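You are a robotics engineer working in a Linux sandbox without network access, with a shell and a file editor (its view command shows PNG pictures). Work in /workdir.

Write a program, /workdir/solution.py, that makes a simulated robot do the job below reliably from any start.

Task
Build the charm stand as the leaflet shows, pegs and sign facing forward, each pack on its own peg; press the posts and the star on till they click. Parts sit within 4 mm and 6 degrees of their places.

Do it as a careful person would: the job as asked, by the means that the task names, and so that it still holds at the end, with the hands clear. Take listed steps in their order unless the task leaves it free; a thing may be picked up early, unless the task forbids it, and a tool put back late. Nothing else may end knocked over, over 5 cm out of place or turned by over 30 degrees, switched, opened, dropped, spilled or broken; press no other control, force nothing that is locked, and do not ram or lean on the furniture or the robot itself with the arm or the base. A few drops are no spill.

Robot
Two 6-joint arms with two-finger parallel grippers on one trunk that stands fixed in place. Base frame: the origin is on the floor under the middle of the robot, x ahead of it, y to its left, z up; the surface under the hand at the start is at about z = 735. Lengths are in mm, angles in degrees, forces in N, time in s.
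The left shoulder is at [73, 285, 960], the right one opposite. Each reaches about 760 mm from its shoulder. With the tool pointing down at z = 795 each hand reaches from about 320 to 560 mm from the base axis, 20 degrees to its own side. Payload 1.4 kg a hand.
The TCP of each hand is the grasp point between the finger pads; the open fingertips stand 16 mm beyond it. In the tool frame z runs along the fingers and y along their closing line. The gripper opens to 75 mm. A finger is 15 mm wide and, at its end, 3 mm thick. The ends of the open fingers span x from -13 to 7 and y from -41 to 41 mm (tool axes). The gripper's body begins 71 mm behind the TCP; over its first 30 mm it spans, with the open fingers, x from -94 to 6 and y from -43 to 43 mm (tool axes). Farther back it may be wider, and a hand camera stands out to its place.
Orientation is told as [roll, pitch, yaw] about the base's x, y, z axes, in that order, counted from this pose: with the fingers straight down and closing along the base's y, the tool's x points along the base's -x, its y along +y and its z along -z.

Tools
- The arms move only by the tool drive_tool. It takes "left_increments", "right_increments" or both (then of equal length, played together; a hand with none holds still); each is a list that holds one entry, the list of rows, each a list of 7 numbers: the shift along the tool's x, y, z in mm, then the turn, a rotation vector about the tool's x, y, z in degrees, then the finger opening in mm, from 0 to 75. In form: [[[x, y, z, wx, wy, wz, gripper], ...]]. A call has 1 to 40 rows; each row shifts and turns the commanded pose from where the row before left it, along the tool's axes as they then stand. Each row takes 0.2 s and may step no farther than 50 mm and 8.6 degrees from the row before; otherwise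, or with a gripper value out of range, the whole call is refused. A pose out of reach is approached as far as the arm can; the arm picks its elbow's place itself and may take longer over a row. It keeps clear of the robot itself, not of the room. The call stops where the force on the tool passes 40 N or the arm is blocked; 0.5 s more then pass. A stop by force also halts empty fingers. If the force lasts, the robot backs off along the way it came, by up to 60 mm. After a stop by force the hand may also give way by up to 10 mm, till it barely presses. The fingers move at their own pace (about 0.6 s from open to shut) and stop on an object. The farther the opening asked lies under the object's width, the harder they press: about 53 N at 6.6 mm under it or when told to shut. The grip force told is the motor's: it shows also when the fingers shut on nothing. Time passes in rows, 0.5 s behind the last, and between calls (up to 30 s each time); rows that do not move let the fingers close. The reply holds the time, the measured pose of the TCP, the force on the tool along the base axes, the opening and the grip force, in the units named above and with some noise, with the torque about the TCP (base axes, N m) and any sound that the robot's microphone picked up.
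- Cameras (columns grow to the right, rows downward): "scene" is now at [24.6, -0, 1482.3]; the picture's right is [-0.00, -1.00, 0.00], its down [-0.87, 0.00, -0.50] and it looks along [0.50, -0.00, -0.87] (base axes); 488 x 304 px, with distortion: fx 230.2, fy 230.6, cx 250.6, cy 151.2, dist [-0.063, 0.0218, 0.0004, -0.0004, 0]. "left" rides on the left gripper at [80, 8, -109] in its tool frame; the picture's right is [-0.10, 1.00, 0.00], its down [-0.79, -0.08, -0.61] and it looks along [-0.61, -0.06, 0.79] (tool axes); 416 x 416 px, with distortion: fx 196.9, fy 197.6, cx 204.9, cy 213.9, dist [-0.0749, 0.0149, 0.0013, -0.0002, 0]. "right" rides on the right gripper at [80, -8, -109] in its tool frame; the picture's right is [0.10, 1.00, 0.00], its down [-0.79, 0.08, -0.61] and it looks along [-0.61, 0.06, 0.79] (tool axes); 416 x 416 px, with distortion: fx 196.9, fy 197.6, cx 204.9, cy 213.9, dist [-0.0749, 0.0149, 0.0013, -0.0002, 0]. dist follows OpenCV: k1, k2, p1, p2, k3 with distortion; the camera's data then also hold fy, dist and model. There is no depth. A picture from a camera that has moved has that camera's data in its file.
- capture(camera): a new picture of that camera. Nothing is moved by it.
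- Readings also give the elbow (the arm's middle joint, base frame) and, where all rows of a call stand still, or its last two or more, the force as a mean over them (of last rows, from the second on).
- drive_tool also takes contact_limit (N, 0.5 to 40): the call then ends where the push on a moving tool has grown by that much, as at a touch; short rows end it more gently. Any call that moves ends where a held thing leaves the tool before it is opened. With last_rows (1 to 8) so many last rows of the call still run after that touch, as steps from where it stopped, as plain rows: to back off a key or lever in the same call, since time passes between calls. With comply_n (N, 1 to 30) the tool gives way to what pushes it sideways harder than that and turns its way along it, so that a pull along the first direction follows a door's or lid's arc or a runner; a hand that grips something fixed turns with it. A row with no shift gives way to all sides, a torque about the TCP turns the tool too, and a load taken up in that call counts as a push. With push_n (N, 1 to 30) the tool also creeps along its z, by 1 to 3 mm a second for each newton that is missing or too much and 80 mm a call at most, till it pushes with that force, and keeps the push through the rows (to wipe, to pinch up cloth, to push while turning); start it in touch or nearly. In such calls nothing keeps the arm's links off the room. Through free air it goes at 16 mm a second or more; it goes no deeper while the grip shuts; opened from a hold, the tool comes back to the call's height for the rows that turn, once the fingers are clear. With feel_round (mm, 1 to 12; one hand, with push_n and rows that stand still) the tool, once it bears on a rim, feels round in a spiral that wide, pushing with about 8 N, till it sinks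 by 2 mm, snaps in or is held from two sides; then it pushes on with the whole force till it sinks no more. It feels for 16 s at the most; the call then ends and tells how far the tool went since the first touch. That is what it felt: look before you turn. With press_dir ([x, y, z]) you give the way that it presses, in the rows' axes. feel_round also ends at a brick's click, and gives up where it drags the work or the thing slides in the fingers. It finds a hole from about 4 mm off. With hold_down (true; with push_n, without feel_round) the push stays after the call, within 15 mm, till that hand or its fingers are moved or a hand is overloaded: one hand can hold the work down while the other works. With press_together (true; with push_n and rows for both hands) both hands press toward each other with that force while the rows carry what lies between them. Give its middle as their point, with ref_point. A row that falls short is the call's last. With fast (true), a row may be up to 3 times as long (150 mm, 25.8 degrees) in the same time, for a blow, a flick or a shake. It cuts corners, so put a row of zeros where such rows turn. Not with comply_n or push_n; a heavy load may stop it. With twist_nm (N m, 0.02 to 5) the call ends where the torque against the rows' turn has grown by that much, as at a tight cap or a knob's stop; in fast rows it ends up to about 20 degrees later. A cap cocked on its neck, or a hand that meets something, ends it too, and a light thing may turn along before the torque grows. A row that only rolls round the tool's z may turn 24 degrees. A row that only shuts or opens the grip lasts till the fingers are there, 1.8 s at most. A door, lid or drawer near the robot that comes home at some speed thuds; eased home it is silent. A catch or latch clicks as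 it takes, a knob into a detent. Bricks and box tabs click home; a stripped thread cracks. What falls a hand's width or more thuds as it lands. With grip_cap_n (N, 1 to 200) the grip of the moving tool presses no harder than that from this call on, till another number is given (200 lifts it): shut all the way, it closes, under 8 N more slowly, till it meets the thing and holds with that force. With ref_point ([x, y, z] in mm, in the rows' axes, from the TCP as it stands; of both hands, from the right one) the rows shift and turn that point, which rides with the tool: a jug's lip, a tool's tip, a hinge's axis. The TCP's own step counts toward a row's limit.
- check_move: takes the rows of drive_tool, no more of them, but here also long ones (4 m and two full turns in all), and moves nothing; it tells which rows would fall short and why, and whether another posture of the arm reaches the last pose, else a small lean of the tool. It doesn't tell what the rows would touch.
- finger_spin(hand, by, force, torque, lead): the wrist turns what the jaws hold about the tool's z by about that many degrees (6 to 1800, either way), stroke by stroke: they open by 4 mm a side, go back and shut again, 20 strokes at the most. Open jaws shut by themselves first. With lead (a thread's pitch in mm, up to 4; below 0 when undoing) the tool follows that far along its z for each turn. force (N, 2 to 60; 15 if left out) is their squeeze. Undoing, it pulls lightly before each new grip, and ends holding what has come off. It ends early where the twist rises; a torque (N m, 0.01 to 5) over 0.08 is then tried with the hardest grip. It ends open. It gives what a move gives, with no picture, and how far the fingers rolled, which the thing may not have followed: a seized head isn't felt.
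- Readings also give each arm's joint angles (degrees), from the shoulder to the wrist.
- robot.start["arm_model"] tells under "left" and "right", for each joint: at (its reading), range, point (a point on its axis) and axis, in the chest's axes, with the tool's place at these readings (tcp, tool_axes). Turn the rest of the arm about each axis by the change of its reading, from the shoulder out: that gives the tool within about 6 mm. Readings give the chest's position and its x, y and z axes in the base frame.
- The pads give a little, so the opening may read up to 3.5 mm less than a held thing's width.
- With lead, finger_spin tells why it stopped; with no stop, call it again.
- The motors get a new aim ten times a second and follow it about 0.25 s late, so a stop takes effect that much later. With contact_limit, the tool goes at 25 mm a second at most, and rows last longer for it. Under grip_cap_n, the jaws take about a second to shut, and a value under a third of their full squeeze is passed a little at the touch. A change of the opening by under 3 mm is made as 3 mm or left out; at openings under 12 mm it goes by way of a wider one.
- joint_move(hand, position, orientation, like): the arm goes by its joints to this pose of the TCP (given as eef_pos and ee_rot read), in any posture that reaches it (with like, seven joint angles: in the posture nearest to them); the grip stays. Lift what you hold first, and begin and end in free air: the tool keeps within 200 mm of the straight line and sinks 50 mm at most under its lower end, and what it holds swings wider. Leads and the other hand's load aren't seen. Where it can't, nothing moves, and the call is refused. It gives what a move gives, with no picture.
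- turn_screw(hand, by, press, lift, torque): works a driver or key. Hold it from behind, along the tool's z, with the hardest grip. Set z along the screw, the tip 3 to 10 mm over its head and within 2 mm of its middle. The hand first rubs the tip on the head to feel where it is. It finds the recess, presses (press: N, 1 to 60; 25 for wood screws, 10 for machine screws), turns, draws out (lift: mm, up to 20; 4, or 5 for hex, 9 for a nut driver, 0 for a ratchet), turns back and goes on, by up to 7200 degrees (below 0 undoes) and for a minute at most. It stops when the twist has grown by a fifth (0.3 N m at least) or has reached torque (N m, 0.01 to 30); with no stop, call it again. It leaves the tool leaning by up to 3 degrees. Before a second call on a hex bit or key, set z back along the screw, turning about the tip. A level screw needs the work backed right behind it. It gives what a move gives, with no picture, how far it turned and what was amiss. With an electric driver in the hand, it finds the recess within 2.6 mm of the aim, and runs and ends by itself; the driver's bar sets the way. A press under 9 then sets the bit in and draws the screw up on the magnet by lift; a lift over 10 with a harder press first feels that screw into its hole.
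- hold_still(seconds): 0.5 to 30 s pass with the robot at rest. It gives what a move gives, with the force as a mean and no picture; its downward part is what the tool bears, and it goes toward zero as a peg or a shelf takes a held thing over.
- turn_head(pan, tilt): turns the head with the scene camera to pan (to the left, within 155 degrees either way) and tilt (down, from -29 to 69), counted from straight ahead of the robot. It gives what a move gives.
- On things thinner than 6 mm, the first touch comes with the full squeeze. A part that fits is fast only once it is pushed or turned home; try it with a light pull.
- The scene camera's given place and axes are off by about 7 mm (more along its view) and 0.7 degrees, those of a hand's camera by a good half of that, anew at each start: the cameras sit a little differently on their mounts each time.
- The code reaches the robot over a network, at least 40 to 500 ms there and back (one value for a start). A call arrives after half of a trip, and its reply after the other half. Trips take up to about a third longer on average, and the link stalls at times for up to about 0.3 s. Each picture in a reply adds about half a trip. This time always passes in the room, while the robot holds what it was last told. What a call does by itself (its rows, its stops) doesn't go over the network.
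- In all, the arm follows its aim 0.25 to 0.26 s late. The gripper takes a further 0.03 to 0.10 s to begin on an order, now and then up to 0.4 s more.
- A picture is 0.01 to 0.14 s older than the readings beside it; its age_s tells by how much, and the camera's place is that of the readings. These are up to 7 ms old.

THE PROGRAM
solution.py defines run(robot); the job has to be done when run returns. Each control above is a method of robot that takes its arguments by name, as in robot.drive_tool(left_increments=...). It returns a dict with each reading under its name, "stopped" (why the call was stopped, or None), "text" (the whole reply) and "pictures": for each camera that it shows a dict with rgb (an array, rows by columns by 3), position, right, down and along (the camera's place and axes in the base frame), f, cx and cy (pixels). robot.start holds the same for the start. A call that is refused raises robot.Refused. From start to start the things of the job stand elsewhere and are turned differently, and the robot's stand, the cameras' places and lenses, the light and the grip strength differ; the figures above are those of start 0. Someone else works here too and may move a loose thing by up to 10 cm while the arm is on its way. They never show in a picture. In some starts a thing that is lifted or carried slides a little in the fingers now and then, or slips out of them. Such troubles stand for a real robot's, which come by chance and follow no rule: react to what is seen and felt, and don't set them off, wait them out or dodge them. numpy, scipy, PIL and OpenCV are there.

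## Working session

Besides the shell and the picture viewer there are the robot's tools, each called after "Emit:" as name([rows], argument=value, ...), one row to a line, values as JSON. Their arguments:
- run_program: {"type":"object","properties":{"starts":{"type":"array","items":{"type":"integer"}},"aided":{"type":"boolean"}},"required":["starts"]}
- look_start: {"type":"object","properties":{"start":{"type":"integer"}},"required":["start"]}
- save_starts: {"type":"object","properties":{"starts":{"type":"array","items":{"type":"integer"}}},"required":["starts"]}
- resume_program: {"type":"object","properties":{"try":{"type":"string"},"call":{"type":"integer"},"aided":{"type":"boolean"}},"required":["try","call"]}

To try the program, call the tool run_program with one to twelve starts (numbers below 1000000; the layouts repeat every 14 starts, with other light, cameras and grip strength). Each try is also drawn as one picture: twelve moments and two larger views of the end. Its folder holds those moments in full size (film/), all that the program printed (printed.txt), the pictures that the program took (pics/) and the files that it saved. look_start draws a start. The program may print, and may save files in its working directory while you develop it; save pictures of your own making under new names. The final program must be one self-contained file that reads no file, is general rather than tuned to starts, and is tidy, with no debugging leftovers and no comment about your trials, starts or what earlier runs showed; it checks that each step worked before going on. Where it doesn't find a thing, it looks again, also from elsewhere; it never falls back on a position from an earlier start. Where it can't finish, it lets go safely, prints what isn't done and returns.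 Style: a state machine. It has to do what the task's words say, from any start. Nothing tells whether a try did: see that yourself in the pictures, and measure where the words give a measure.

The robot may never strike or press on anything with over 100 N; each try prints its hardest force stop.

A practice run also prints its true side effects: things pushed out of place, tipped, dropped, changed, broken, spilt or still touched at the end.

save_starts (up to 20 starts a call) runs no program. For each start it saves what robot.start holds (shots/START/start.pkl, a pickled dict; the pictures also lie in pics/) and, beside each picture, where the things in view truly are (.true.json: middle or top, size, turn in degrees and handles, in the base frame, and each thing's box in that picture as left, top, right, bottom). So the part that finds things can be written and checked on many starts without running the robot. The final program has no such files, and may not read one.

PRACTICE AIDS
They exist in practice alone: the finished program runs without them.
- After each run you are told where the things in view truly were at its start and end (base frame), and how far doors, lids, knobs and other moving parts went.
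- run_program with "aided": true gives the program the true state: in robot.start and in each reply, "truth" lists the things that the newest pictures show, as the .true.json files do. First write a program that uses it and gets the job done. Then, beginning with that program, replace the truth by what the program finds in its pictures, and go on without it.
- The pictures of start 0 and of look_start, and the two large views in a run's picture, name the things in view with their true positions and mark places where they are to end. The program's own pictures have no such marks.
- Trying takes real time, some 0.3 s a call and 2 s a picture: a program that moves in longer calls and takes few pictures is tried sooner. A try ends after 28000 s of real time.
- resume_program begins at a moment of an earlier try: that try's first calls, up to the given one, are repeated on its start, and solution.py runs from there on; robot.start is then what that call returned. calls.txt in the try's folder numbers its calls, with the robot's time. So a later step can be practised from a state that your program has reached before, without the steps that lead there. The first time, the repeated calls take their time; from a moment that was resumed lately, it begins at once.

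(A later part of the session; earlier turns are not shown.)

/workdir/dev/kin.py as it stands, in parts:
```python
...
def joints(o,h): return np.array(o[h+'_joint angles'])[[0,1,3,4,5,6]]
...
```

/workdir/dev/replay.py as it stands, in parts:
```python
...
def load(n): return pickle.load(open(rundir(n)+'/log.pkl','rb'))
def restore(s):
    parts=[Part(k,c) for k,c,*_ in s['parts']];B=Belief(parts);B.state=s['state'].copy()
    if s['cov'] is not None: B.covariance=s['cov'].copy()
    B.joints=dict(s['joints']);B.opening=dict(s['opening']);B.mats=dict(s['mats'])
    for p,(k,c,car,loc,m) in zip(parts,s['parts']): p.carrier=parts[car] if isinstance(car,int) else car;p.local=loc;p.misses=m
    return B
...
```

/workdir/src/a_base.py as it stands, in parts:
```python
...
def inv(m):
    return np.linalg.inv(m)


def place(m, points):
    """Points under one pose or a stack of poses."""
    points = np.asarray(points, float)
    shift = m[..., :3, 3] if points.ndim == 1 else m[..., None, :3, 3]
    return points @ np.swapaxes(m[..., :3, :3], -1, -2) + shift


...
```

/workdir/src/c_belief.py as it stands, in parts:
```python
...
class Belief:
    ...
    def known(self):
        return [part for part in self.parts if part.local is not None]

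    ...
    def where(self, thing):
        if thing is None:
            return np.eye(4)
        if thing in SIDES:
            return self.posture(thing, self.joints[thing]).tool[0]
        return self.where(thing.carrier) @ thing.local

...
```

```bash
cd /workdir && sed -n 30,190p runs/011_start12/out.txt | cut -c1-200
```

```text
21 65 move post post0@112 <right w22 at[ 538. -404.  779.] pitch37 yaw60 open42 back[-12. -21.  47.] c0.1> <right w22 at[439.  16. 797.] pitch37 yaw0 open42 back[-24.  -0.  47.] c0.1>
21 65 STATE pick
23 72   pic right foot:90/99/81 *post:87/100/100
25 76   pic right foot:88/99/80 *post:90/100/98
33 89 closed 21.20 58.60
34 91 STATE carry
35 98 STATE fit_on
36 98   pic right foot:90/99/53 *post:87/100/74
36 98 align [-3.6 -3.3 13.2] [-0.3  0.1  1.4]
45 111   pic right foot:93/100/48 *post:81/100/74
45 111 align [ 1.  -1.2 -1.2] [-0.2  0.1 -0. ]
50 117   pic right foot:91/100/48 *post:86/100/71
50 117 align [-0.2  0.1 -1.5] [-6.8  0.3  0.3]
54 123   pic right foot:90/100/50 *post:87/100/71
54 123 align [ 1.5  0.5 -0.3] [-0.  0. -0.]
55 125 lower [ 0.1  0.  18.4] [-0.3 -0.6 -0.9] [ 0.1 -0.   0.1]
56 126 lower [-0.1 -0.  18.2] [ 1.2  0.6 -0.3] [ 0.1 -0.   0.1]
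57 128 lower [-0.1 -0.1 18.1] [ 0.9  0.8 -0.5] [ 0.1 -0.1  0.1]
58 129 lower [-0.1  0.9 17.7] [ 0.  -0.5  0.2] [0.2 0.  0.2]
59 131 lower [ 0.1  0.3 17.2] [-0.5 -0.9  0.4] [ 0.2 -0.   0.1]
60 132 lower [-0.4 -0.3 14.9] [-1.2 -1.3  0.5] [-0.  -0.2  0.1]
61 134 lower [-0.5 -0.  12.9] [-0.7 -1.   0.7] [-0.  -0.3  0.2]
62 135 lower [ 2.1  1.3 11.8] [-1.2 -1.8  0.9] [ 0.2 -0.3  0.2]
63 136 lower [ 0.6 -0.6 10. ] [0.2 0.3 0.6] [ 0.  -0.6  0.2]
64 138 lower [-0.4 -0.5  9.3] [ 0.3 -0.1  0.4] [-0.1 -0.6  0.2]
65 139 lower [0.9 0.4 7.7] [-2.  -2.3  1.1] [-0.2 -0.9  0.3]
66 141 lower [ 0.2 -0.3  6.8] [0.3 0.3 0.8] [-0.3 -1.   0.3]
67 142 lower [ 0.2 -0.1  5.3] [-0.1 -1.   1.2] [-0.3 -0.9  0.3]
68 144 lower [0.2 0.2 4.2] [ 0.3 -0.5  1.2] [-0.3 -0.9  0.3]
69 145 lower [0.6 0.5 2.1] [-1.8 -2.6  1.1] [-0.4 -1.   0.3]
70 146 lower [0.4 0.7 1.5] [-2.1 -2.6  1.6] [-0.4 -1.2  0.4]
71 148 lower [0.4 0.1 0.9] [-0.5 -0.2  2.5] [-0.5 -1.3  0.3]
72 149 lower [ 0.9 -0.1 -0.3] [-1.7 -1.5  3.6] [-0.4 -1.3  0.2]
73 151 lower [ 0.8  0.1 -1.1] [-2.  -1.1  4.2] [-0.4 -1.5  0.2]
74 152 lower [ 0.9 -0.4 -1.8] [-2.  -1.3  6.3] [-0.4 -1.6  0.2]
75 154 lower [ 0.9 -0.4 -1.9] [-1.7 -0.5  6.5] [-0.2 -1.7  0.1]
76 155 lower [ 0.9 -0.2 -2. ] [-3.7 -2.8  6.3] [-0.2 -1.9  0.3]
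77 156 lower [ 0.3  0.3 -2.3] [-2.1 -2.2  7.3] [-0.1 -2.   0.4]
78 156   pic right foot:93/100/39 *post:89/100/71
78 156 touch -2.33 [-0.4 -3.8 -0.9]
79 158 press [ 0.2 -3.5 -1.3] [-3.1 -2.7  9.9]
80 160 press [ 0.9 -2.5 -1.6] [-4.4 -3.3 11.7]
81 161 press [ 1.7 -2.  -1.9] [-6.9 -4.  14.6]
82 163 press [ 1.7 -2.1 -2.1] [-5.5 -2.3 15.6]
83 164 press [ 1.8 -1.2 -2.9] [-7.4 -3.7 17.7]
84 166 press [ 1.8  0.3 -3.4] [-7.3 -3.5 17.8]
85 167 press [ 1.9  0.7 -3.7] [-6.1 -2.7 18.1]
86 168    reply {'heard': 'snap'}
86 168 press [ 1.9  1.8 -4.5] [-7.1 -3.4 18.7]
87 170 press [ 1.9  1.9 -5. ] [-11.2  -6.7  21.9]
88 171 press [ 2.   2.3 -5.5] [-12.   -6.9  24.1]
89 173 press [ 2.1  2.9 -6. ] [-14.2  -7.5  26.4]
90 174 press [ 2.3  3.1 -7. ] [-14.9  -7.2  28.4]
91 175 press [ 2.2  3.1 -7.1] [-13.   -6.2  28.4]
92 177 press [ 2.5  3.3 -8.6] [-13.6  -5.9  28.6]
93 177   pic right foot:67/100/39 *post:87/100/65
93 177 pressed [-0.6  3.1 -4. ]
97 183 STATE let_go
100 188   pic right foot:88/99/48 *post:89/100/100
100 188 check post [1.2 1.6 0.6] [ 0.1  0.1 -0.8]
100 188 STATE choose
100 188 move post post0@-112 <right w22 at[ 607. -458.  779.] pitch37 yaw-6 open42 back[-24.   3.  47.] c0.1> <right w22 at[ 445. -214.  797.] pitch37 yaw89 open42 back[  0. -24.  47.] c0.1>
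100 188 STATE pick
102 199   pic right *post:88/100/100
104 202   pic right *post:92/100/100
107 208 closed 20.90 57.60
108 210 STATE carry
109 216 STATE fit_on
110 216   pic right foot:88/100/80 *post:89/100/76
110 216 align [-4.6  0.2 12.9] [0.4 0.7 0.1]
119 229   pic right foot:86/100/75 *post:87/100/76
119 229 align [0.2 0.4 0.1] [-0.2  0.1 -0.1]
119 229 lower [-0.4  0.2 18.1] [ 2.  -0.3 -0.8] [-0.2  0.1 -0.1]
120 231 lower [-0.3  0.1 17.9] [ 1.7 -0.2 -0.2] [-0.2  0.1 -0.2]
121 232 lower [ 0.6  0.6 17. ] [ 0.6 -0.3  0.3] [-0.4 -0.  -0.2]
122 234 lower [ 1.9  0.6 16.4] [-2.   0.2  0.1] [-0.5 -0.1 -0.2]
123 235 lower [ 0.2  0.3 15.3] [0.2 0.2 0.4] [-0.2 -0.2 -0.2]
124 237 lower [-0.   0.5 12.9] [-2.1 -0.1 -0. ] [ 0.3 -0.2 -0.2]
125 238 lower [ 0.1 -0.5 12.2] [-1.8  0.2  0.4] [ 0.4 -0.2 -0.3]
126 240 lower [-0.6  0.2 10.9] [-0.8  0.5  1.3] [ 0.6 -0.3 -0.3]
127 241 lower [-0.5  0.2  9.7] [-1.9  0.4  0.1] [ 0.7 -0.3 -0.3]
128 242 lower [-0.5 -0.2  6.8] [-1.5  0.3  0.2] [ 1.  -0.4 -0.4]
129 244 lower [-0.4  0.1  6. ] [-2.   0.5  0.4] [ 1.  -0.4 -0.4]
130 245 lower [ 0.2 -0.1  4.9] [-2.4  0.5  0.3] [ 1.2 -0.4 -0.4]
131 247 lower [ 0.1 -0.1  4.8] [-0.8  0.7  0.6] [ 1.3 -0.4 -0.4]
132 248 lower [-0.5  0.   2.7] [-0.5  0.1  0.9] [ 1.4 -0.5 -0.4]
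133 249 lower [0.1 0.2 0.9] [-2.   0.1  1.9] [ 1.8 -0.6 -0.5]
134 251 lower [0.1 1.2 0.5] [-1.1 -0.4  3.5] [ 1.9 -0.8 -0.4]
135 252 lower [-0.3  2.1  0.2] [-2.8 -0.7  6.2] [ 2.2 -1.  -0.4]
136 254 lower [-0.4  2.7 -0.1] [ 0.6 -1.1  8.1] [ 2.2 -1.5 -0.6]
137 254   pic right foot:85/100/58 *post:83/100/76
137 254 touch -0.09 [2.2 0.2 0.3]
138 256 press [ 2.   0.3 -0.1] [-1.9 -1.   8.5]
139 257 press [ 2.5  0.5 -0.6] [-2.2 -1.8 11.1]
140 259 press [ 2.6  0.6 -1. ] [-2.1 -2.  11.9]
141 260 press [ 2.6  0.7 -1.1] [-1.3 -2.5 13.8]
142 261    reply {'heard': 'snap'}
142 261 press [ 2.8  0.7 -1.7] [-4.5 -3.5 16.5]
143 263 press [ 2.8  0.8 -2.1] [-4.2 -4.3 18.5]
144 264 press [ 3.4  1.2 -2.6] [-4.6 -5.7 22.4]
145 266 press [ 3.8  1.2 -2.9] [-5.  -5.5 22.4]
146 267 press [ 3.7  1.4 -3.4] [-4.9 -6.6 25.4]
147 268 press [ 4.2  1.6 -3.8] [-5.  -7.7 27.2]
148 270 press [ 4.4  2.  -4.7] [-3.9 -7.7 27.1]
149 271 press [ 4.4  2.3 -6.2] [-5.3 -8.  28.3]
150 273 press [ 4.8  2.7 -6.4] [-4.4 -8.  28.3]
151 274 press [ 5.3  3.1 -7.6] [-5.6 -9.5 29.8]
152 274   pic right foot:50/100/56 post:7/99/100! *post:85/100/65 star:23/53/100!
152 274 pressed [ 2.4  2.3 -7.1]
156 280 STATE let_go
159 285   pic right foot:92/100/69 *post:86/100/100
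159 285 check post [0.  0.3 1.1] [-0.7 -0.   0.5]
159 285 STATE choose
159 285 move rail rail0@0 <left w22 at[404. 271. 755.] pitch29 yaw-85 open42 back[-2. 20. 50.] c0.0> <left w22 at[447. -58. 839.] pitch30 yaw-90 open42 back[ 0. 20. 50.] c0.0>
159 285 STATE pick
162 296   pic left foot:94/99/56 *rail:95/100/97 blue:66/0/42!
165 300   pic left foot:93/99/54 *rail:94/98/91
168 306 closed 20.90 58.50
169 308 STATE carry
170 314 STATE fit_on
171 314   pic left foot:92/96/39 *rail:87/91/72
171 314 align [-4.9 -0.2  8. ] [ 0.4 -0.1 -0.1]
182 329   pic left foot:92/99/39 *rail:85/95/72
182 329 align [-0.1 -0.3 -0.4] [-0.3  0.  -0.1]
182 329 lower [-0.1 -0.3 31.6] [ 4.  -2.6 -0.1] [-0.3  0.  -0.1]
183 331 lower [-0.2 -0.1 30. ] [ 4.  -2.9 -0.4] [-0.3  0.1 -0.1]
184 333 lower [ 1.  -0.1 30.9] [-1.5  0.9 -1.4] [-0.4 -0.1 -0.1]
185 334 lower [-0.4  0.5 28.1] [ 2.4 -2.2  0.4] [-0.2  0.1 -0.1]
186 336 lower [ 0.1  0.3 28. ] [-1.3  0.6 -0.5] [-0.3  0.1 -0.1]
187 337 lower [-0.1 -0.2 27.6] [ 2.1 -0.9  1.4] [-0.4  0.  -0.2]
188 338 lower [ 3.6 -2.7 28.8] [-3.7  2.3  0.1] [-0.5 -0.3 -0.2]
189 340 lower [ 2.8 -3.  27.9] [ 1.3 -1.5  3.6] [-0.6 -0.4 -0.2]
190 341 lower [ 2.5 -2.5 27.9] [-1.2  0.9  1.1] [-0.7 -0.6 -0.2]
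191 343 lower [ 2.9 -1.4 27.7] [ 3.1 -2.8  6.2] [-1.  -0.9 -0.2]
192 343   pic left foot:93/99/38 *rail:82/92/75
192 343 touch 27.70 [ 2.7 -2.2 28.3]
194 346 STATE let_go
197 351   pic left foot:91/94/49 *rail:90/100/96
197 351 check rail [ 1.6  3.  -0.3] [ 0.8  0.5 -0.5]
197 351 STATE choose
197 351 move yellow pack pack0@0 <right w40 at[ 318. -214.  759.] pitch37 yaw35 open60 back[ 0.  0. 45.] c0.1> <right w40 at[410. -93. 794.] pitch37 yaw0 open60 back[-24.  -0.  47.] c0.8>
197 351 STATE pick
200 363   pic right foot:85/99/61 *yell:93/99/100
202 366   pic right foot:73/99/31 *yell:91/88/100
204 372 closed 38.90 16.90
205 374 STATE carry
206 379 STATE hang
207 379   pic right foot:84/99/68 *yell:93/95/70
207 379 align [-13.1  -0.4  -0. ] [0.4 0.9 0. ]
215 390   pic right foot:83/100/68 *yell:93/93/70
215 390 align [ 0.1  0.2 -0.5] [ 0.4  0.6 -0.6]
217 394 thread -22 [-3.  -0.8  0.9]
219 397 thread -15 [-1.6 -0.7  0.4]
222 402 thread -8 [0.6 0.6 0.1]
224 404 thread 0 [ 0.6  0.3 -0. ]
225 404   pic right foot:81/100/69 *yell:93/94/70 post:19/100/45!
227 408 STATE let_go
230 413   pic right foot:89/100/70 *yell:88/98/99
230 413 check yellow pack [ 0.4  2.2 -1. ] [-0.6  0.5  0. ]
230 413 STATE choose
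230 413 move red pack pack0@66 <right w40 at[ 440. -309.  770.] pitch29 yaw20 open60 back[-19.  -7.  50.] c0.7> <right w40 at[410. -27. 806.] pitch29 yaw0 open60 back[-20.  -0.  50.] c2.5>
```

View /workdir/runs/011_start12/film.png

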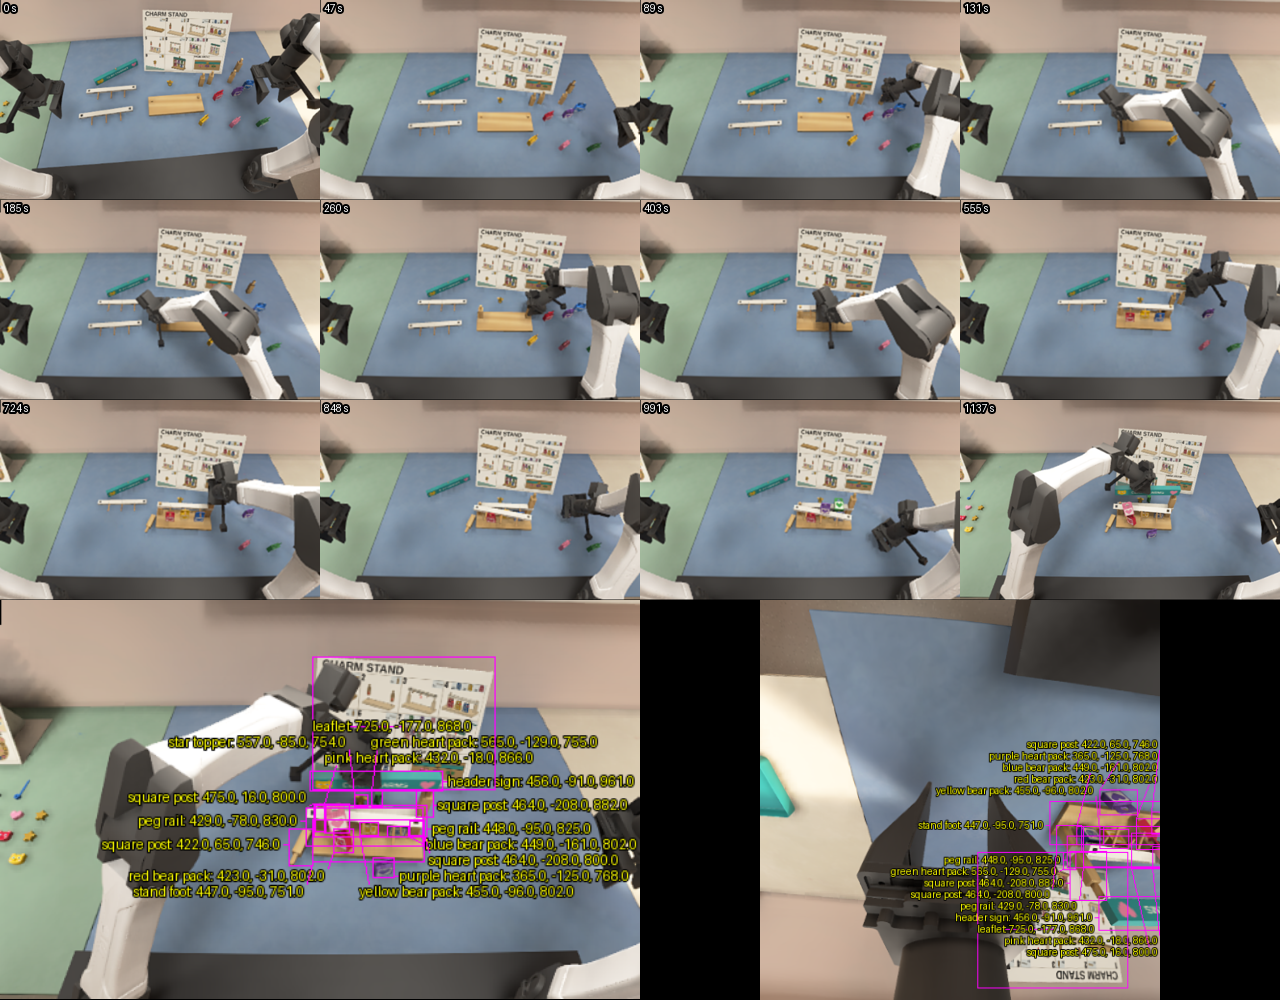

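```bash
cd /workdir && sed -n 191,420p runs/011_start12/out.txt | grep -v STATE | cut -c1-170 | head -190
```

```text
232 418   pic right foot:93/99/56 rail:63/5/36! *red:94/99/100
234 422   pic right foot:92/100/46 *red:95/99/100
239 432 closed 38.90 17.00
242 440   pic right foot:89/100/56 *red:88/99/74
242 440 align [-13.3   1.2  -0. ] [0.4 0.1 0.3]
245 444   pic right foot:88/100/54 *red:88/99/75
245 444 align [ 0.1  0.2 -0.5] [-0.   0.1 -0. ]
247 448 thread -22 [-0.4 -0.   0.7]
251 454 thread -15 [-5.1 -1.8  0.1]
256 461 thread -8 [ 2.   1.3 -1.3]
260 467 thread 0 [-0.8 -0.7 -0.5]
261 467   pic right foot:44/100/44 *red:89/99/75 post:15/99/35!
266 476   pic right foot:56/99/56 *red:90/99/98 post:29/91/32!
266 476 check red pack [ 0.5  4.4 -3.7] [-0.5  0.1 -0.7]
266 476 move blue pack pack0@-66 <right w40 at[ 487. -475.  770.] pitch30 yaw-11 open60 back[-20.   4.  50.] c1.7> <right w40 at[ 409. -159.  804.] pitch29 yaw0 open60 ba
268 483   pic right *blue:92/99/100
270 485   pic right *blue:94/99/100
278 500 closed 38.90 16.60
281 507   pic right foot:53/99/58 *blue:92/99/76 purp:23/91/41! post:29/94/95! post:11/53/40!
281 507 align [-15.7   1.1  -3.4] [-0.   0.9  0.7]
286 514   pic right foot:53/100/57 *blue:94/96/76 purp:22/99/36! post:25/92/96! post:29/44/40!
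286 514 align [-1.4 -0.8 -0.6] [ 0.5 -0.  -0.6]
291 520   pic right foot:55/100/58 *blue:93/98/76
291 520 align [0.1 0.2 0.2] [ 0.2 -0.3 -0.2]
293 524 thread -22 [0.3 0.7 0. ]
296 528 thread -15 [-4.8 -0.9  0.1]
299 533 thread -8 [-0.4  0.1 -0.6]
302 537 thread 0 [0.3 0.9 0. ]
303 537   pic right foot:46/98/48 *blue:93/93/76 post:16/84/100!
309 547   pic right foot:49/96/61 *blue:91/92/98
309 547 check blue pack [-0.2  3.9 -3.9] [-0.6 -0.4 -0.9]
309 547 move post post1@112 <right w22 at[ 537. -291.  793.] pitch37 yaw48 open42 back[-16. -18.  47.] c0.8> <right w22 at[447.  12. 891.] pitch36 yaw89 open42 back[  0. 
311 555   pic right foot:58/82/55 yell:55/14/60! *post:82/100/100
314 561   pic right foot:59/100/66 *post:84/100/100
317 567 closed 20.90 57.20
320 574   pic right foot:40/59/4 *post:91/100/85 post:12/0/33!
320 574 align [ 0.5  4.3 17.7] [ 2.1 -0.1  0.8]
328 586   pic right foot:2/32/5! *post:86/100/85
328 586 align [0.6 0.1 0. ] [0.2 0.1 0. ]
328 586 lower [ 0.6  0.1 18. ] [-0.3 -0.3 -0. ] [0.2 0.1 0. ]
329 588 lower [-0.4 -0.7 15.7] [1.4 0.3 0.2] [ 0.1  0.2 -0. ]
330 589 lower [ 1.7  1.1 15.9] [-1.  -0.6 -0.1] [ 0.1 -0.  -0.1]
331 590 lower [ 1.6  1.3 15.3] [1.3 0.  5.9] [ 0.2 -0.  -0.2]
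332 592 lower [ 2.   1.3 14.9] [ 0.  -1.   6.7] [ 0.2  0.  -0.1]
333 592   pic right foot:1/65/5! *post:87/100/85
333 592 touch 14.94 [ 2.5  1.5 15.6]
334 594 press [ 2.6  1.7 15.3] [-0.7 -0.7  4.8]
335 595 press [ 2.5  1.9 15. ] [ 0.  -0.8  7. ]
336 597 press [ 2.5  2.5 14.9] [ 0.5 -1.2 10.4]
337 598 press [ 2.5  3.  14.3] [-2.9 -3.3  8.3]
338 600 press [ 2.7  3.4 14. ] [-3.5 -3.1  9.3]
339 601 press [ 3.   3.6 13.6] [-1.3 -1.8 11.6]
340 602 press [ 3.   4.5 13.3] [-3.  -3.7 13.3]
341 604 press [ 3.2  4.9 13. ] [-3.2 -4.7 14.3]
342 605 press [ 3.2  5.2 12.9] [-2.1 -3.6 15.1]
343 607 press [ 3.6  5.7 12.8] [-2.1 -3.8 15.1]
344 608 press [ 3.7  5.9 12.3] [-3.4 -5.1 17.4]
345 610 press [ 3.5  7.2 11.8] [-1.6 -4.  19.9]
346 611 press [ 4.   8.6 11.4] [-2.7 -5.  20.1]
347 613 press [ 4.3  9.2 11. ] [-2.3 -4.9 21. ]
348 613   pic right foot:36/20/4! red:32/65/65! *post:86/100/82 post:13/0/38!
348 613 pressed [ 4.   9.9 11.5]
355 624   pic right foot:35/44/6! *post:10/0/91!
355 624 check post [2.6 2.  0.1] [-0.6  0.4 -0.3]
355 624 move post post1@-112 <right w22 at[ 529. -247.  779.] pitch37 yaw82 open42 back[ -3. -24.  47.] c0.1> <right w22 at[ 439. -208.  878.] pitch37 yaw0 open42 back[-2
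357 629   pic right foot:70/100/54 *post:91/100/100
359 632   pic right foot:62/100/52 *post:88/100/100
367 645 closed 20.90 57.80
370 653   pic right foot:68/84/19 yell:31/53/94! purp:26/97/79! *post:89/100/74
370 653 align [-0.7 -0.9 17.5] [0.7 0.6 1. ]
374 659   pic right foot:63/86/19 yell:31/41/94! purp:24/86/79! *post:85/100/74
374 659 align [ 0.5 -0.8 -0.6] [-0.4  0.3  0. ]
381 668   pic right foot:62/95/19 yell:31/53/94! purp:25/95/79! *post:85/100/74
381 668 align [-0.3 -0.7 -0.7] [-0.1  0.3  0.2]
386 674   pic right foot:60/88/18 yell:31/46/94! purp:24/94/79! *post:84/100/73
386 674 align [-0.1 -0.4 -0.2] [0.  0.4 0.2]
386 674 lower [-0.4  0.1 17.8] [-0.1  0.  -0.8] [0.  0.4 0.2]
387 676 lower [ 1.7  0.1 18.2] [-1.1 -0.  -0.1] [0.3 0.4 0.1]
388 678 lower [ 0.7  0.6 17.4] [-0.1  0.   0.6] [0.2 0.4 0.2]
389 679 lower [ 0.4 -0.3 16.2] [ 0.3 -0.4  0.9] [0.2 0.4 0.1]
390 680 lower [ 0.6 -0.  14.1] [-1.6 -0.7 -0.4] [-0.1  0.4  0.1]
391 682 lower [-0.1 -0.1 13.6] [-0.3 -0.2  0.8] [-0.2  0.3  0.1]
392 683 lower [ 0.1 -0.  11.4] [-2.1 -0.5  1.3] [-0.4  0.3  0.1]
393 685 lower [ 1.   0.1 11. ] [-3.9 -1.2  4.3] [-0.5  0.2  0.1]
394 686 lower [ 1.   0.6 11. ] [-1.3 -0.5  3.9] [-0.4  0.2  0.1]
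395 688 lower [1.9 0.2 9.9] [-1.2 -0.5  3.1] [-0.4  0.2  0.1]
396 689 lower [2.3 1.5 8.5] [-0.1 -0.4  1.2] [-0.3  0.2  0.1]
397 690 lower [2.1 1.4 8.1] [1.2 0.2 1.3] [-0.3  0.3  0. ]
398 692 lower [2.4 0.3 6.6] [-0.2 -0.1  0.2] [-0.2  0.3 -0.1]
399 693 lower [2.2 0.2 6.1] [1.5 0.4 0.7] [-0.2  0.3 -0.1]
400 695 lower [2.2 0.9 4.4] [3.  0.8 0.7] [ 0.1  0.4 -0.1]
401 696 lower [1.9 1.  3.9] [3.1 0.9 0.9] [ 0.1  0.4 -0.1]
402 698 lower [1.9 0.1 3.7] [2.4 0.8 0.9] [ 0.1  0.4 -0.2]
403 699 lower [1.8 0.4 2.7] [2.9 0.6 0.9] [ 0.2  0.4 -0.2]
404 700 lower [ 1.9 -0.5  2.6] [2.8 0.9 0.9] [ 0.1  0.5 -0.3]
405 702 lower [1.9 0.2 1. ] [ 0.9 -0.   0.5] [ 0.   0.5 -0.2]
406 703 lower [ 1.5  0.6 -0.1] [3.4 1.1 1.6] [ 0.2  0.5 -0.1]
407 705 lower [ 1.5  0.6 -1.3] [1.7 0.4 0.6] [ 0.2  0.4 -0.1]
408 706 lower [ 1.   1.1 -1.6] [3.4 0.4 1.9] [ 0.2  0.4 -0. ]
409 708 lower [ 1.3  0.8 -1.9] [1.8 0.3 6.9] [ 0.3  0.4 -0.1]
410 709 lower [ 1.1  0.8 -2. ] [0.5 0.2 5. ] [ 0.3  0.4 -0.2]
411 710 lower [ 1.2  0.3 -2.3] [1.5 0.7 7.5] [ 0.3  0.4 -0.3]
412 710   pic right foot:54/96/21 sign:28/41/53! purp:16/46/67! *post:88/100/73
412 710 touch -2.28 [-0.   0.7 -2.4]
413 712 press [ 0.5  1.3 -2.8] [-2.5 -0.3 10. ]
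414 714 press [ 0.   1.2 -3.1] [-1.3 -0.2 10.6]
415 715 press [ 0.3  1.5 -3.7] [-3.9 -0.1 14.9]
416 717    reply {'heard': 'snap'}
416 717 press [ 0.7  1.8 -4.8] [-5.8 -0.6 17.2]
417 718 press [ 0.7  2.4 -5. ] [-7.5 -0.4 19.8]
418 720 press [ 0.8  2.6 -5.4] [-6.8  0.1 21.7]
419 721 press [ 0.9  2.4 -7. ] [-8.1 -1.2 21.9]
420 722 press [ 0.7  2.2 -8.4] [-7.  -1.2 23.3]
421 724 press [ 1.3  2.1 -9.3] [-8.4 -0.9 24. ]
422 725 press [ 1.5  2.4 -9.6] [-8.8 -0.7 25.2]
423 727 press [ 1.3  4.1 -9.6] [-8.7 -1.6 26.4]
424 728 press [  1.2   7.4 -10. ] [-8.6 -1.9 26.7]
425 729 press [ 1.4 10.4 -9.8] [-8.1 -1.9 26.8]
426 731 press [  1.4  13.1 -10.7] [-7.4 -2.3 26.7]
427 731   pic right foot:61/96/17 sign:29/49/48! yell:34/39/86! purp:2/15/53! *post:87/100/63
427 731 pressed [ 1.1  7.9 -9.3]
434 742   pic right foot:61/89/49 sign:38/48/57! purp:24/82/100! *post:88/100/100
434 742 check post [-0.6  2.5 -0.5] [-0.4  0.2  0.2]
434 742 move rail rail1@0 <left w22 at[534. 255. 755.] pitch37 yaw-88 open42 back[-0. 24. 47.] c0.9> <left w22 at[446. -55. 919.] pitch37 yaw-90 open42 back[ 0. 24. 47.] 
437 753   pic left foot:52/99/45 *rail:93/100/97
440 757   pic left foot:52/100/25 *rail:94/99/92 post:8/33/53!
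443 763 closed 20.90 57.80
446 772   pic left foot:61/6/18! *rail:90/92/76 purp:43/0/54! gree:30/65/77!
446 772 align [-1.8 -3.2 12.8] [ 0.4 -1.1 -1.8]
450 779   pic left foot:57/20/19! *rail:90/93/76 pink:39/32/67!
450 779 align [-0.3  0.   0. ] [ 0.1 -0.3 -0.1]
450 779 lower [-0.3  0.  32. ] [ 1.5 -1.1 -0.7] [ 0.1 -0.3 -0.1]
451 781 lower [ 0.  -0.2 32.1] [ 1.6 -0.9 -0.3] [ 0.1 -0.4 -0.1]
452 782 lower [-0.1  0.3 29.2] [ 3.7 -2.3  0.5] [ 0.1 -0.3 -0. ]
453 784 lower [ 0.9  0.2 29.6] [-2.   1.  -1.5] [ 0.  -0.3  0. ]
454 785 lower [ 0.9 -0.9 30.9] [-0.2  0.1 -0.4] [-0.1 -0.5 -0.1]
455 787 lower [-0.2  1.  27.6] [-0.3  0.1 -0.9] [ 0.2 -0.1  0. ]
456 788 lower [-0.4  0.6 27. ] [ 0.1 -0.3 -0.6] [ 0.2 -0.  -0. ]
457 790 lower [ 0.4 -1.2 27.1] [-2.6  1.8 -1.1] [ 0.1 -0.2 -0.1]
458 791 lower [ 2.1 -3.  25.9] [-2.4  1.6 -0.6] [-0.3 -0.2 -0.2]
459 792 lower [ 0.1 -2.2 24.9] [-2.3  1.9 -0.9] [-0.3  0.3 -0.3]
460 794 lower [ 0.4 -2.6 23.9] [ 3.1 -1.1  2.9] [-0.8  0.6 -0.3]
461 795 lower [ 0.5 -1.9 23.5] [-0.1  0.2  0.8] [-0.9  0.6 -0.3]
462 797 lower [ 0.5  0.  22.8] [-0.4  0.5  0.7] [-0.6  0.8 -0.1]
463 798 lower [ 0.6 -0.1 22.4] [1.  0.  2.6] [-0.7  0.8 -0.1]
464 800 lower [-0.4 -1.  20.1] [ 2.9 -1.1  3.4] [-1.   1.  -0.3]
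465 801 lower [ 0.3 -0.5 18.9] [-0.   0.4  1.7] [-0.9  1.3 -0.2]
466 802 lower [ 0.4 -0.5 17.7] [ 2.9 -1.2  3.3] [-1.   1.3 -0.2]
467 804 lower [ 0.1 -0.7 16.6] [ 3.3 -1.   3.3] [-1.   1.3 -0.2]
468 805 lower [ 0.6 -0.4 16.1] [0.7 0.1 2. ] [-1.1  1.4 -0.2]
469 807 lower [-0.  -0.2 15.9] [-3.1  1.5  0.1] [-0.8  1.4 -0.2]
470 808 lower [ 0.1 -0.2 15.7] [-3.5  2.   1.1] [-0.8  1.4 -0.2]
471 809 lower [-0.2 -0.3 13.9] [ 1.6 -0.6  3.5] [-0.8  1.4 -0.2]
472 811 lower [ 0.3 -0.2 13. ] [-0.5  1.2  2.8] [-0.7  1.9 -0.2]
473 812 lower [-0.  -0.7 11.7] [0.9 0.1 3.9] [-0.7  1.9 -0.2]
474 814 lower [ 0.1 -0.5 10.5] [1.  0.6 3.6] [-0.8  2.  -0.2]
475 815 lower [-0.2 -0.9  6.4] [ 2.7 -1.1  3.4] [-0.9  2.1 -0.2]
476 816 lower [ 0.  -0.6  5.8] [ 2.8 -1.2  3.5] [-0.9  2.1 -0.2]
477 818 lower [-0.1  0.2  5.5] [-2.1  1.5  1.5] [-0.5  2.4  0. ]
478 819 lower [-0.2  0.   5.2] [0.5 0.4 3.4] [-0.4  2.4 -0. ]
479 821 lower [-0.1  0.4  4. ] [-0.3  0.9  3.6] [-0.4  2.5  0. ]
480 822 lower [-0.2 -0.1  1.4] [ 1.  -0.1  3.4] [-0.5  2.5 -0. ]
481 824 lower [ 0.2 -0.1  0.1] [-3.5  2.5  2.1] [-0.1  3.  -0.1]
482 825 lower [-0.   0.  -1.8] [ 1.1 -0.7  3.6] [-0.1  3.  -0.1]
483 826 lower [ 0.5  0.4 -2.1] [-0.6  0.7  2.2] [-0.1  3.  -0. ]
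484 828 lower [-0.5 -0.1 -3.2] [ 1.2 -0.3  3.1] [-0.2  3.1 -0.1]
485 828   pic left foot:40/91/21 *rail:66/91/51 post:22/44/49!
485 828 touch -3.24 [-2.9 -3.3  0.2]
488 834   pic left foot:38/25/41! *rail:41/67/89 yell:3/0/33! purp:93/0/37! post:35/34/54!
488 834 check rail [ 2.3 12.9 -6.5] [-10.5  -1.   -3.7]
488 834 move purple pack pack1@0 <right w40 at[ 453. -410.  759.] pitch37 yaw8 open60 back[ 0.  0. 45.] c0.1> <right w40 at[410. -87. 867.] pitch38 yaw4 open60 back[-25. 
491 845   pic right foot:94/100/15 *purp:91/100/100
493 848   pic right foot:94/100/16 *purp:92/100/100 star:26/59/52!
497 857 closed 39.20 17.00
500 868   pic right foot:47/100/59 *purp:93/99/68 post:11/28/55! post:22/96/33!
500 868 align [-15.9  -3.7   3.6] [ 0.3  1.2 -0.8]
505 875   pic right foot:46/99/59 sign:37/46/63! blue:46/31/98! *purp:93/99/68 post:11/35/52! post:17/97/33!
505 875 align [-0.5 -0.4 -0.4] [-0.3  0.6 -0.6]
508 880 thread -22 [-1.7 -1.1  0.2]
511 885 thread -15 [-0.4 -0.4  0.2]
514 890 thread -8 [-1.7 -1.5 -0.3]
519 897 thread 0 [-1.3 -0.9 -0.4]
520 897   pic right foot:44/100/58 sign:26/29/53! rail:17/99/46! yell:44/34/98! blue:41/18/98! *purp:94/97/68 post:11/37/79! post:41/41/31! post:11/91/31!
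524 904   pic right foot:56/100/59 sign:36/47/71! rail:19/98/69! yell:50/10/97! blue:39/0/97! *purp:88/100/99 post:9/19/75! post:37/32/31! post:16/94/34!
524 904 check purple pack [ -1.7   8.5 -10.4] [-0.4  0.7 -5.2]
524 904 move green pack pack1@-66 <right w40 at[ 283. -480.  769.] pitch37 yaw15 open60 back[-24.  -6.  47.] c0.6> <right w40 at[ 406. -150.  889.] pitch38 yaw4 open52 ba
526 913   pic right foot:85/98/51 rail:1/83/51! yell:51/23/88! *gree:95/100/100 post:12/93/70!
528 916   pic right foot:84/99/47 rail:1/94/57! yell:44/27/87! *gree:94/100/100 post:3/92/65!
534 928 closed 39.20 17.20
537 937   pic right foot:61/100/58 sign:15/19/50! rail:26/100/43! rail:17/100/37! yell:35/24/87! blue:59/18/79! *gree:92/95/75 post:5/32/91!
```

```bash
cd /workdir && cat > dev/truth.py <<'E'
"""python3 dev/truth.py run name -> changes of the true pose of things with that name"""
import sys;sys.path.insert(0,'/workdir/dev')
from replay import *
L=load(sys.argv[1]);last=None
for e in L:
    if e['kind']=='pic' and e['truth']:
        t=[(x['centre'],x['yaw'],x['tilt']) for x in e['truth'] if sys.argv[2] in x['name']]
        if t and t!=last: print(e['call'],t);last=t
E
python3 dev/truth.py 11 foot; python3 dev/truth.py 11 red; python3 dev/replay.py 11 "[54,78,93,119,137,152,182,192,197]" 1.5 3 "(0,100,416,416)"
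```

```text
6 [([433.0, -100.0, 751.0], -90.0, 0)]
93 [([434.0, -99.0, 752.0], -91.0, 0)]
100 [([435.0, -98.0, 751.0], -91.0, 0)]
152 [([435.0, -97.0, 751.0], -91.0, 1)]
159 [([435.0, -97.0, 751.0], -91.0, 0)]
261 [([443.0, -95.0, 751.0], -94.0, 0)]
303 [([445.0, -95.0, 751.0], -93.0, 0)]
427 [([448.0, -95.0, 755.0], -93.0, 5)]
434 [([447.0, -95.0, 751.0], -93.0, 0)]
4 [([455.0, -310.0, 768.0], -69.0, 0)]
242 [([383.0, -28.0, 810.0], -90.0, 2)]
245 [([397.0, -29.0, 809.0], -90.0, 1)]
261 [([426.0, -30.0, 808.0], -91.0, 1)]
266 [([428.0, -27.0, 801.0], -90.0, 1)]
303 [([430.0, -29.0, 802.0], -93.0, 0)]
309 [([431.0, -29.0, 801.0], -93.0, 2)]
333 [([431.0, -29.0, 800.0], -93.0, 2)]
348 [([431.0, -28.0, 800.0], -93.0, 2)]
412 [([431.0, -28.0, 801.0], -94.0, 1)]
427 [([437.0, -29.0, 807.0], -93.0, 4)]
434 [([434.0, -29.0, 802.0], -93.0, 1)]
488 [([427.0, -32.0, 802.0], -101.0, 9)]
608 [([427.0, -34.0, 803.0], -106.0, 13)]
613 [([426.0, -33.0, 802.0], -105.0, 10)]
625 [([420.0, -36.0, 805.0], -117.0, 30)]
635 [([423.0, -31.0, 802.0], -130.0, 19)]
```

View /workdir/tmp/a.png

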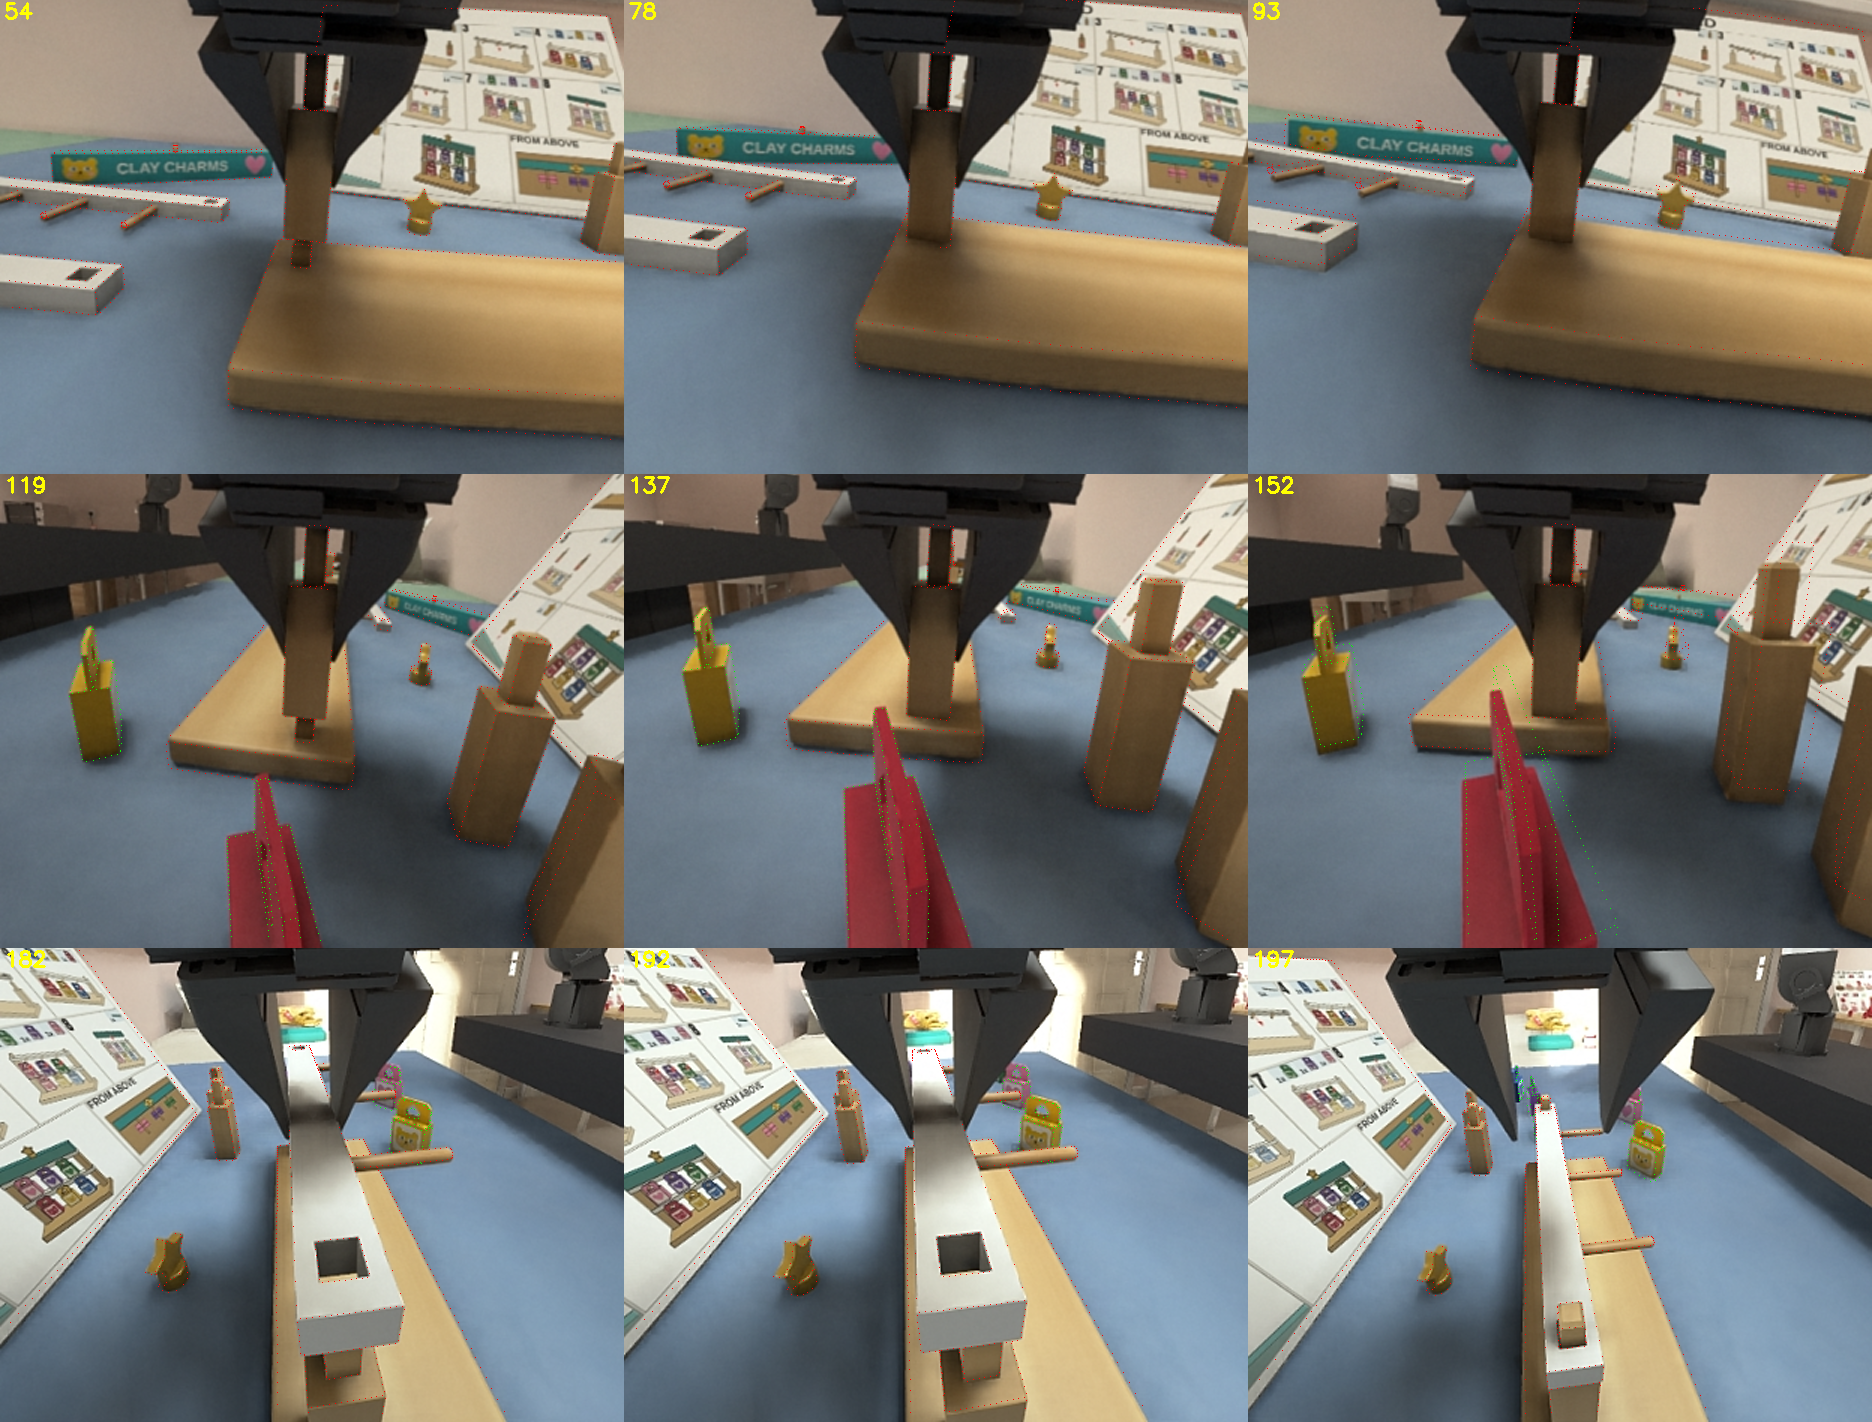

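```bash
cd /workdir && python3 dev/replay.py 11 "[215,225,230,245,261,266]" 3 3 "(110,90,320,330)"; python3 - <<'E'
import sys;sys.path.insert(0,'dev')
from replay import *
L=load(11)
B=restore([e for e in L if e['kind']=='pic' and e['call']==245][0]['after'])
red=[p for p in B.known() if p.colour=='red'][0];rail=[p for p in B.known() if p.kind=='rail' and p.carrier is not None][0]
for e in L:
    if e['kind']=='drive' and 243<=e['call']<=262:
        B.joints['right']=e['joints'];print(e['call'],len(e['rows']),place(inv(B.where(rail))@B.where(red),53*Z),e['reply'].get('right_mean force'),np.round(np.sum(e['rows'],0)[:6],1))
E
```

```text
243 6 [-58.46  67.75  10.14] [-1.39, -1.54, 0.17] [-11.1   0.7   5.2   0.1   0.   -0.1]
244 5 [-59.88  66.3    8.05] [-0.98, -0.92, 0.33] [ 2.3 -2.1  0.7  0.3  0.4 -0.7]
246 6 [-51.99  67.01   9.91] [-2.16, -1.53, 0.49] [-8.7  2.1  2.9 -0.3 -0.5  0.7]
247 4 [-52.82  64.88   8.24] [-0.42, -0.04, 0.67] [ 1.2 -1.1  0.8  0.2  0.2 -0. ]
248 5 [-51.19  64.76   8.03] [-4.32, -1.88, 0.41] [-7.2  1.1  2.9 -0.1 -0.2  0.1]
249 4 [-48.04  65.25   6.85] [-5.07, -2.01, 0.12] [-5.1  1.3  2.5 -0.1 -0.3  0.5]
250 4 [-47.62  65.06   7.31] [-3.18, 0.8, 0.4] [-3.   0.8 -0.1 -0.1 -0.3  0.2]
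251 4 [-45.02  65.7    8.89] [-5.12, -1.8, 0.15] [-2.3  1.   0.1 -0.1 -0.2  0.2]
252 4 [-45.18  65.55   7.98] [-3.68, 0.14, 1.21] [ 1.2 -0.5  1.8 -0.2 -0.  -0.5]
253 6 [-41.48  65.73   6.1 ] [-4.85, -0.52, 1.05] [-6.3  0.4  3.2 -0.1 -1.7 -0.1]
254 4 [-30.27  68.43  10.63] [-1.87, -0.73, 0.09] [-3.7  0.3 -0.3 -0.1 -0.3  0.3]
255 4 [-36.82  65.84   7.25] [1.99, 1.38, -0.97] [ 8.3 -3.  -2.7  0.3  0.6 -0.7]
256 4 [-37.9   65.74   8.51] [2.03, 1.33, -1.26] [ 1.   0.  -1.8 -0.1 -0.  -0.1]
257 6 [-28.33  69.04  10.61] [-2.43, -1.61, -0.48] [-6.1  2.2  5.8  0.1  1.3  0.5]
258 4 [-29.39  66.33   8.83] [0.46, 0.8, 0.38] [ 3.3 -3.4  0.8  0.4  0.4 -0.1]
259 4 [-31.49  65.51   7.06] [0.85, 0.52, 0.04] [ 1.5 -0.6 -0.1  0.1  0.1 -0.1]
260 4 [-31.04  65.28   7.27] [-0.81, -0.66, -0.53] [-1.3  0.4 -0.5 -0.1 -0.1  0.1]
262 4 [-28.53  66.54   7.22] [-2.23, -1.47, -0.04] [-1.   1.3  2.1 -0.  -0.   0.1]
```

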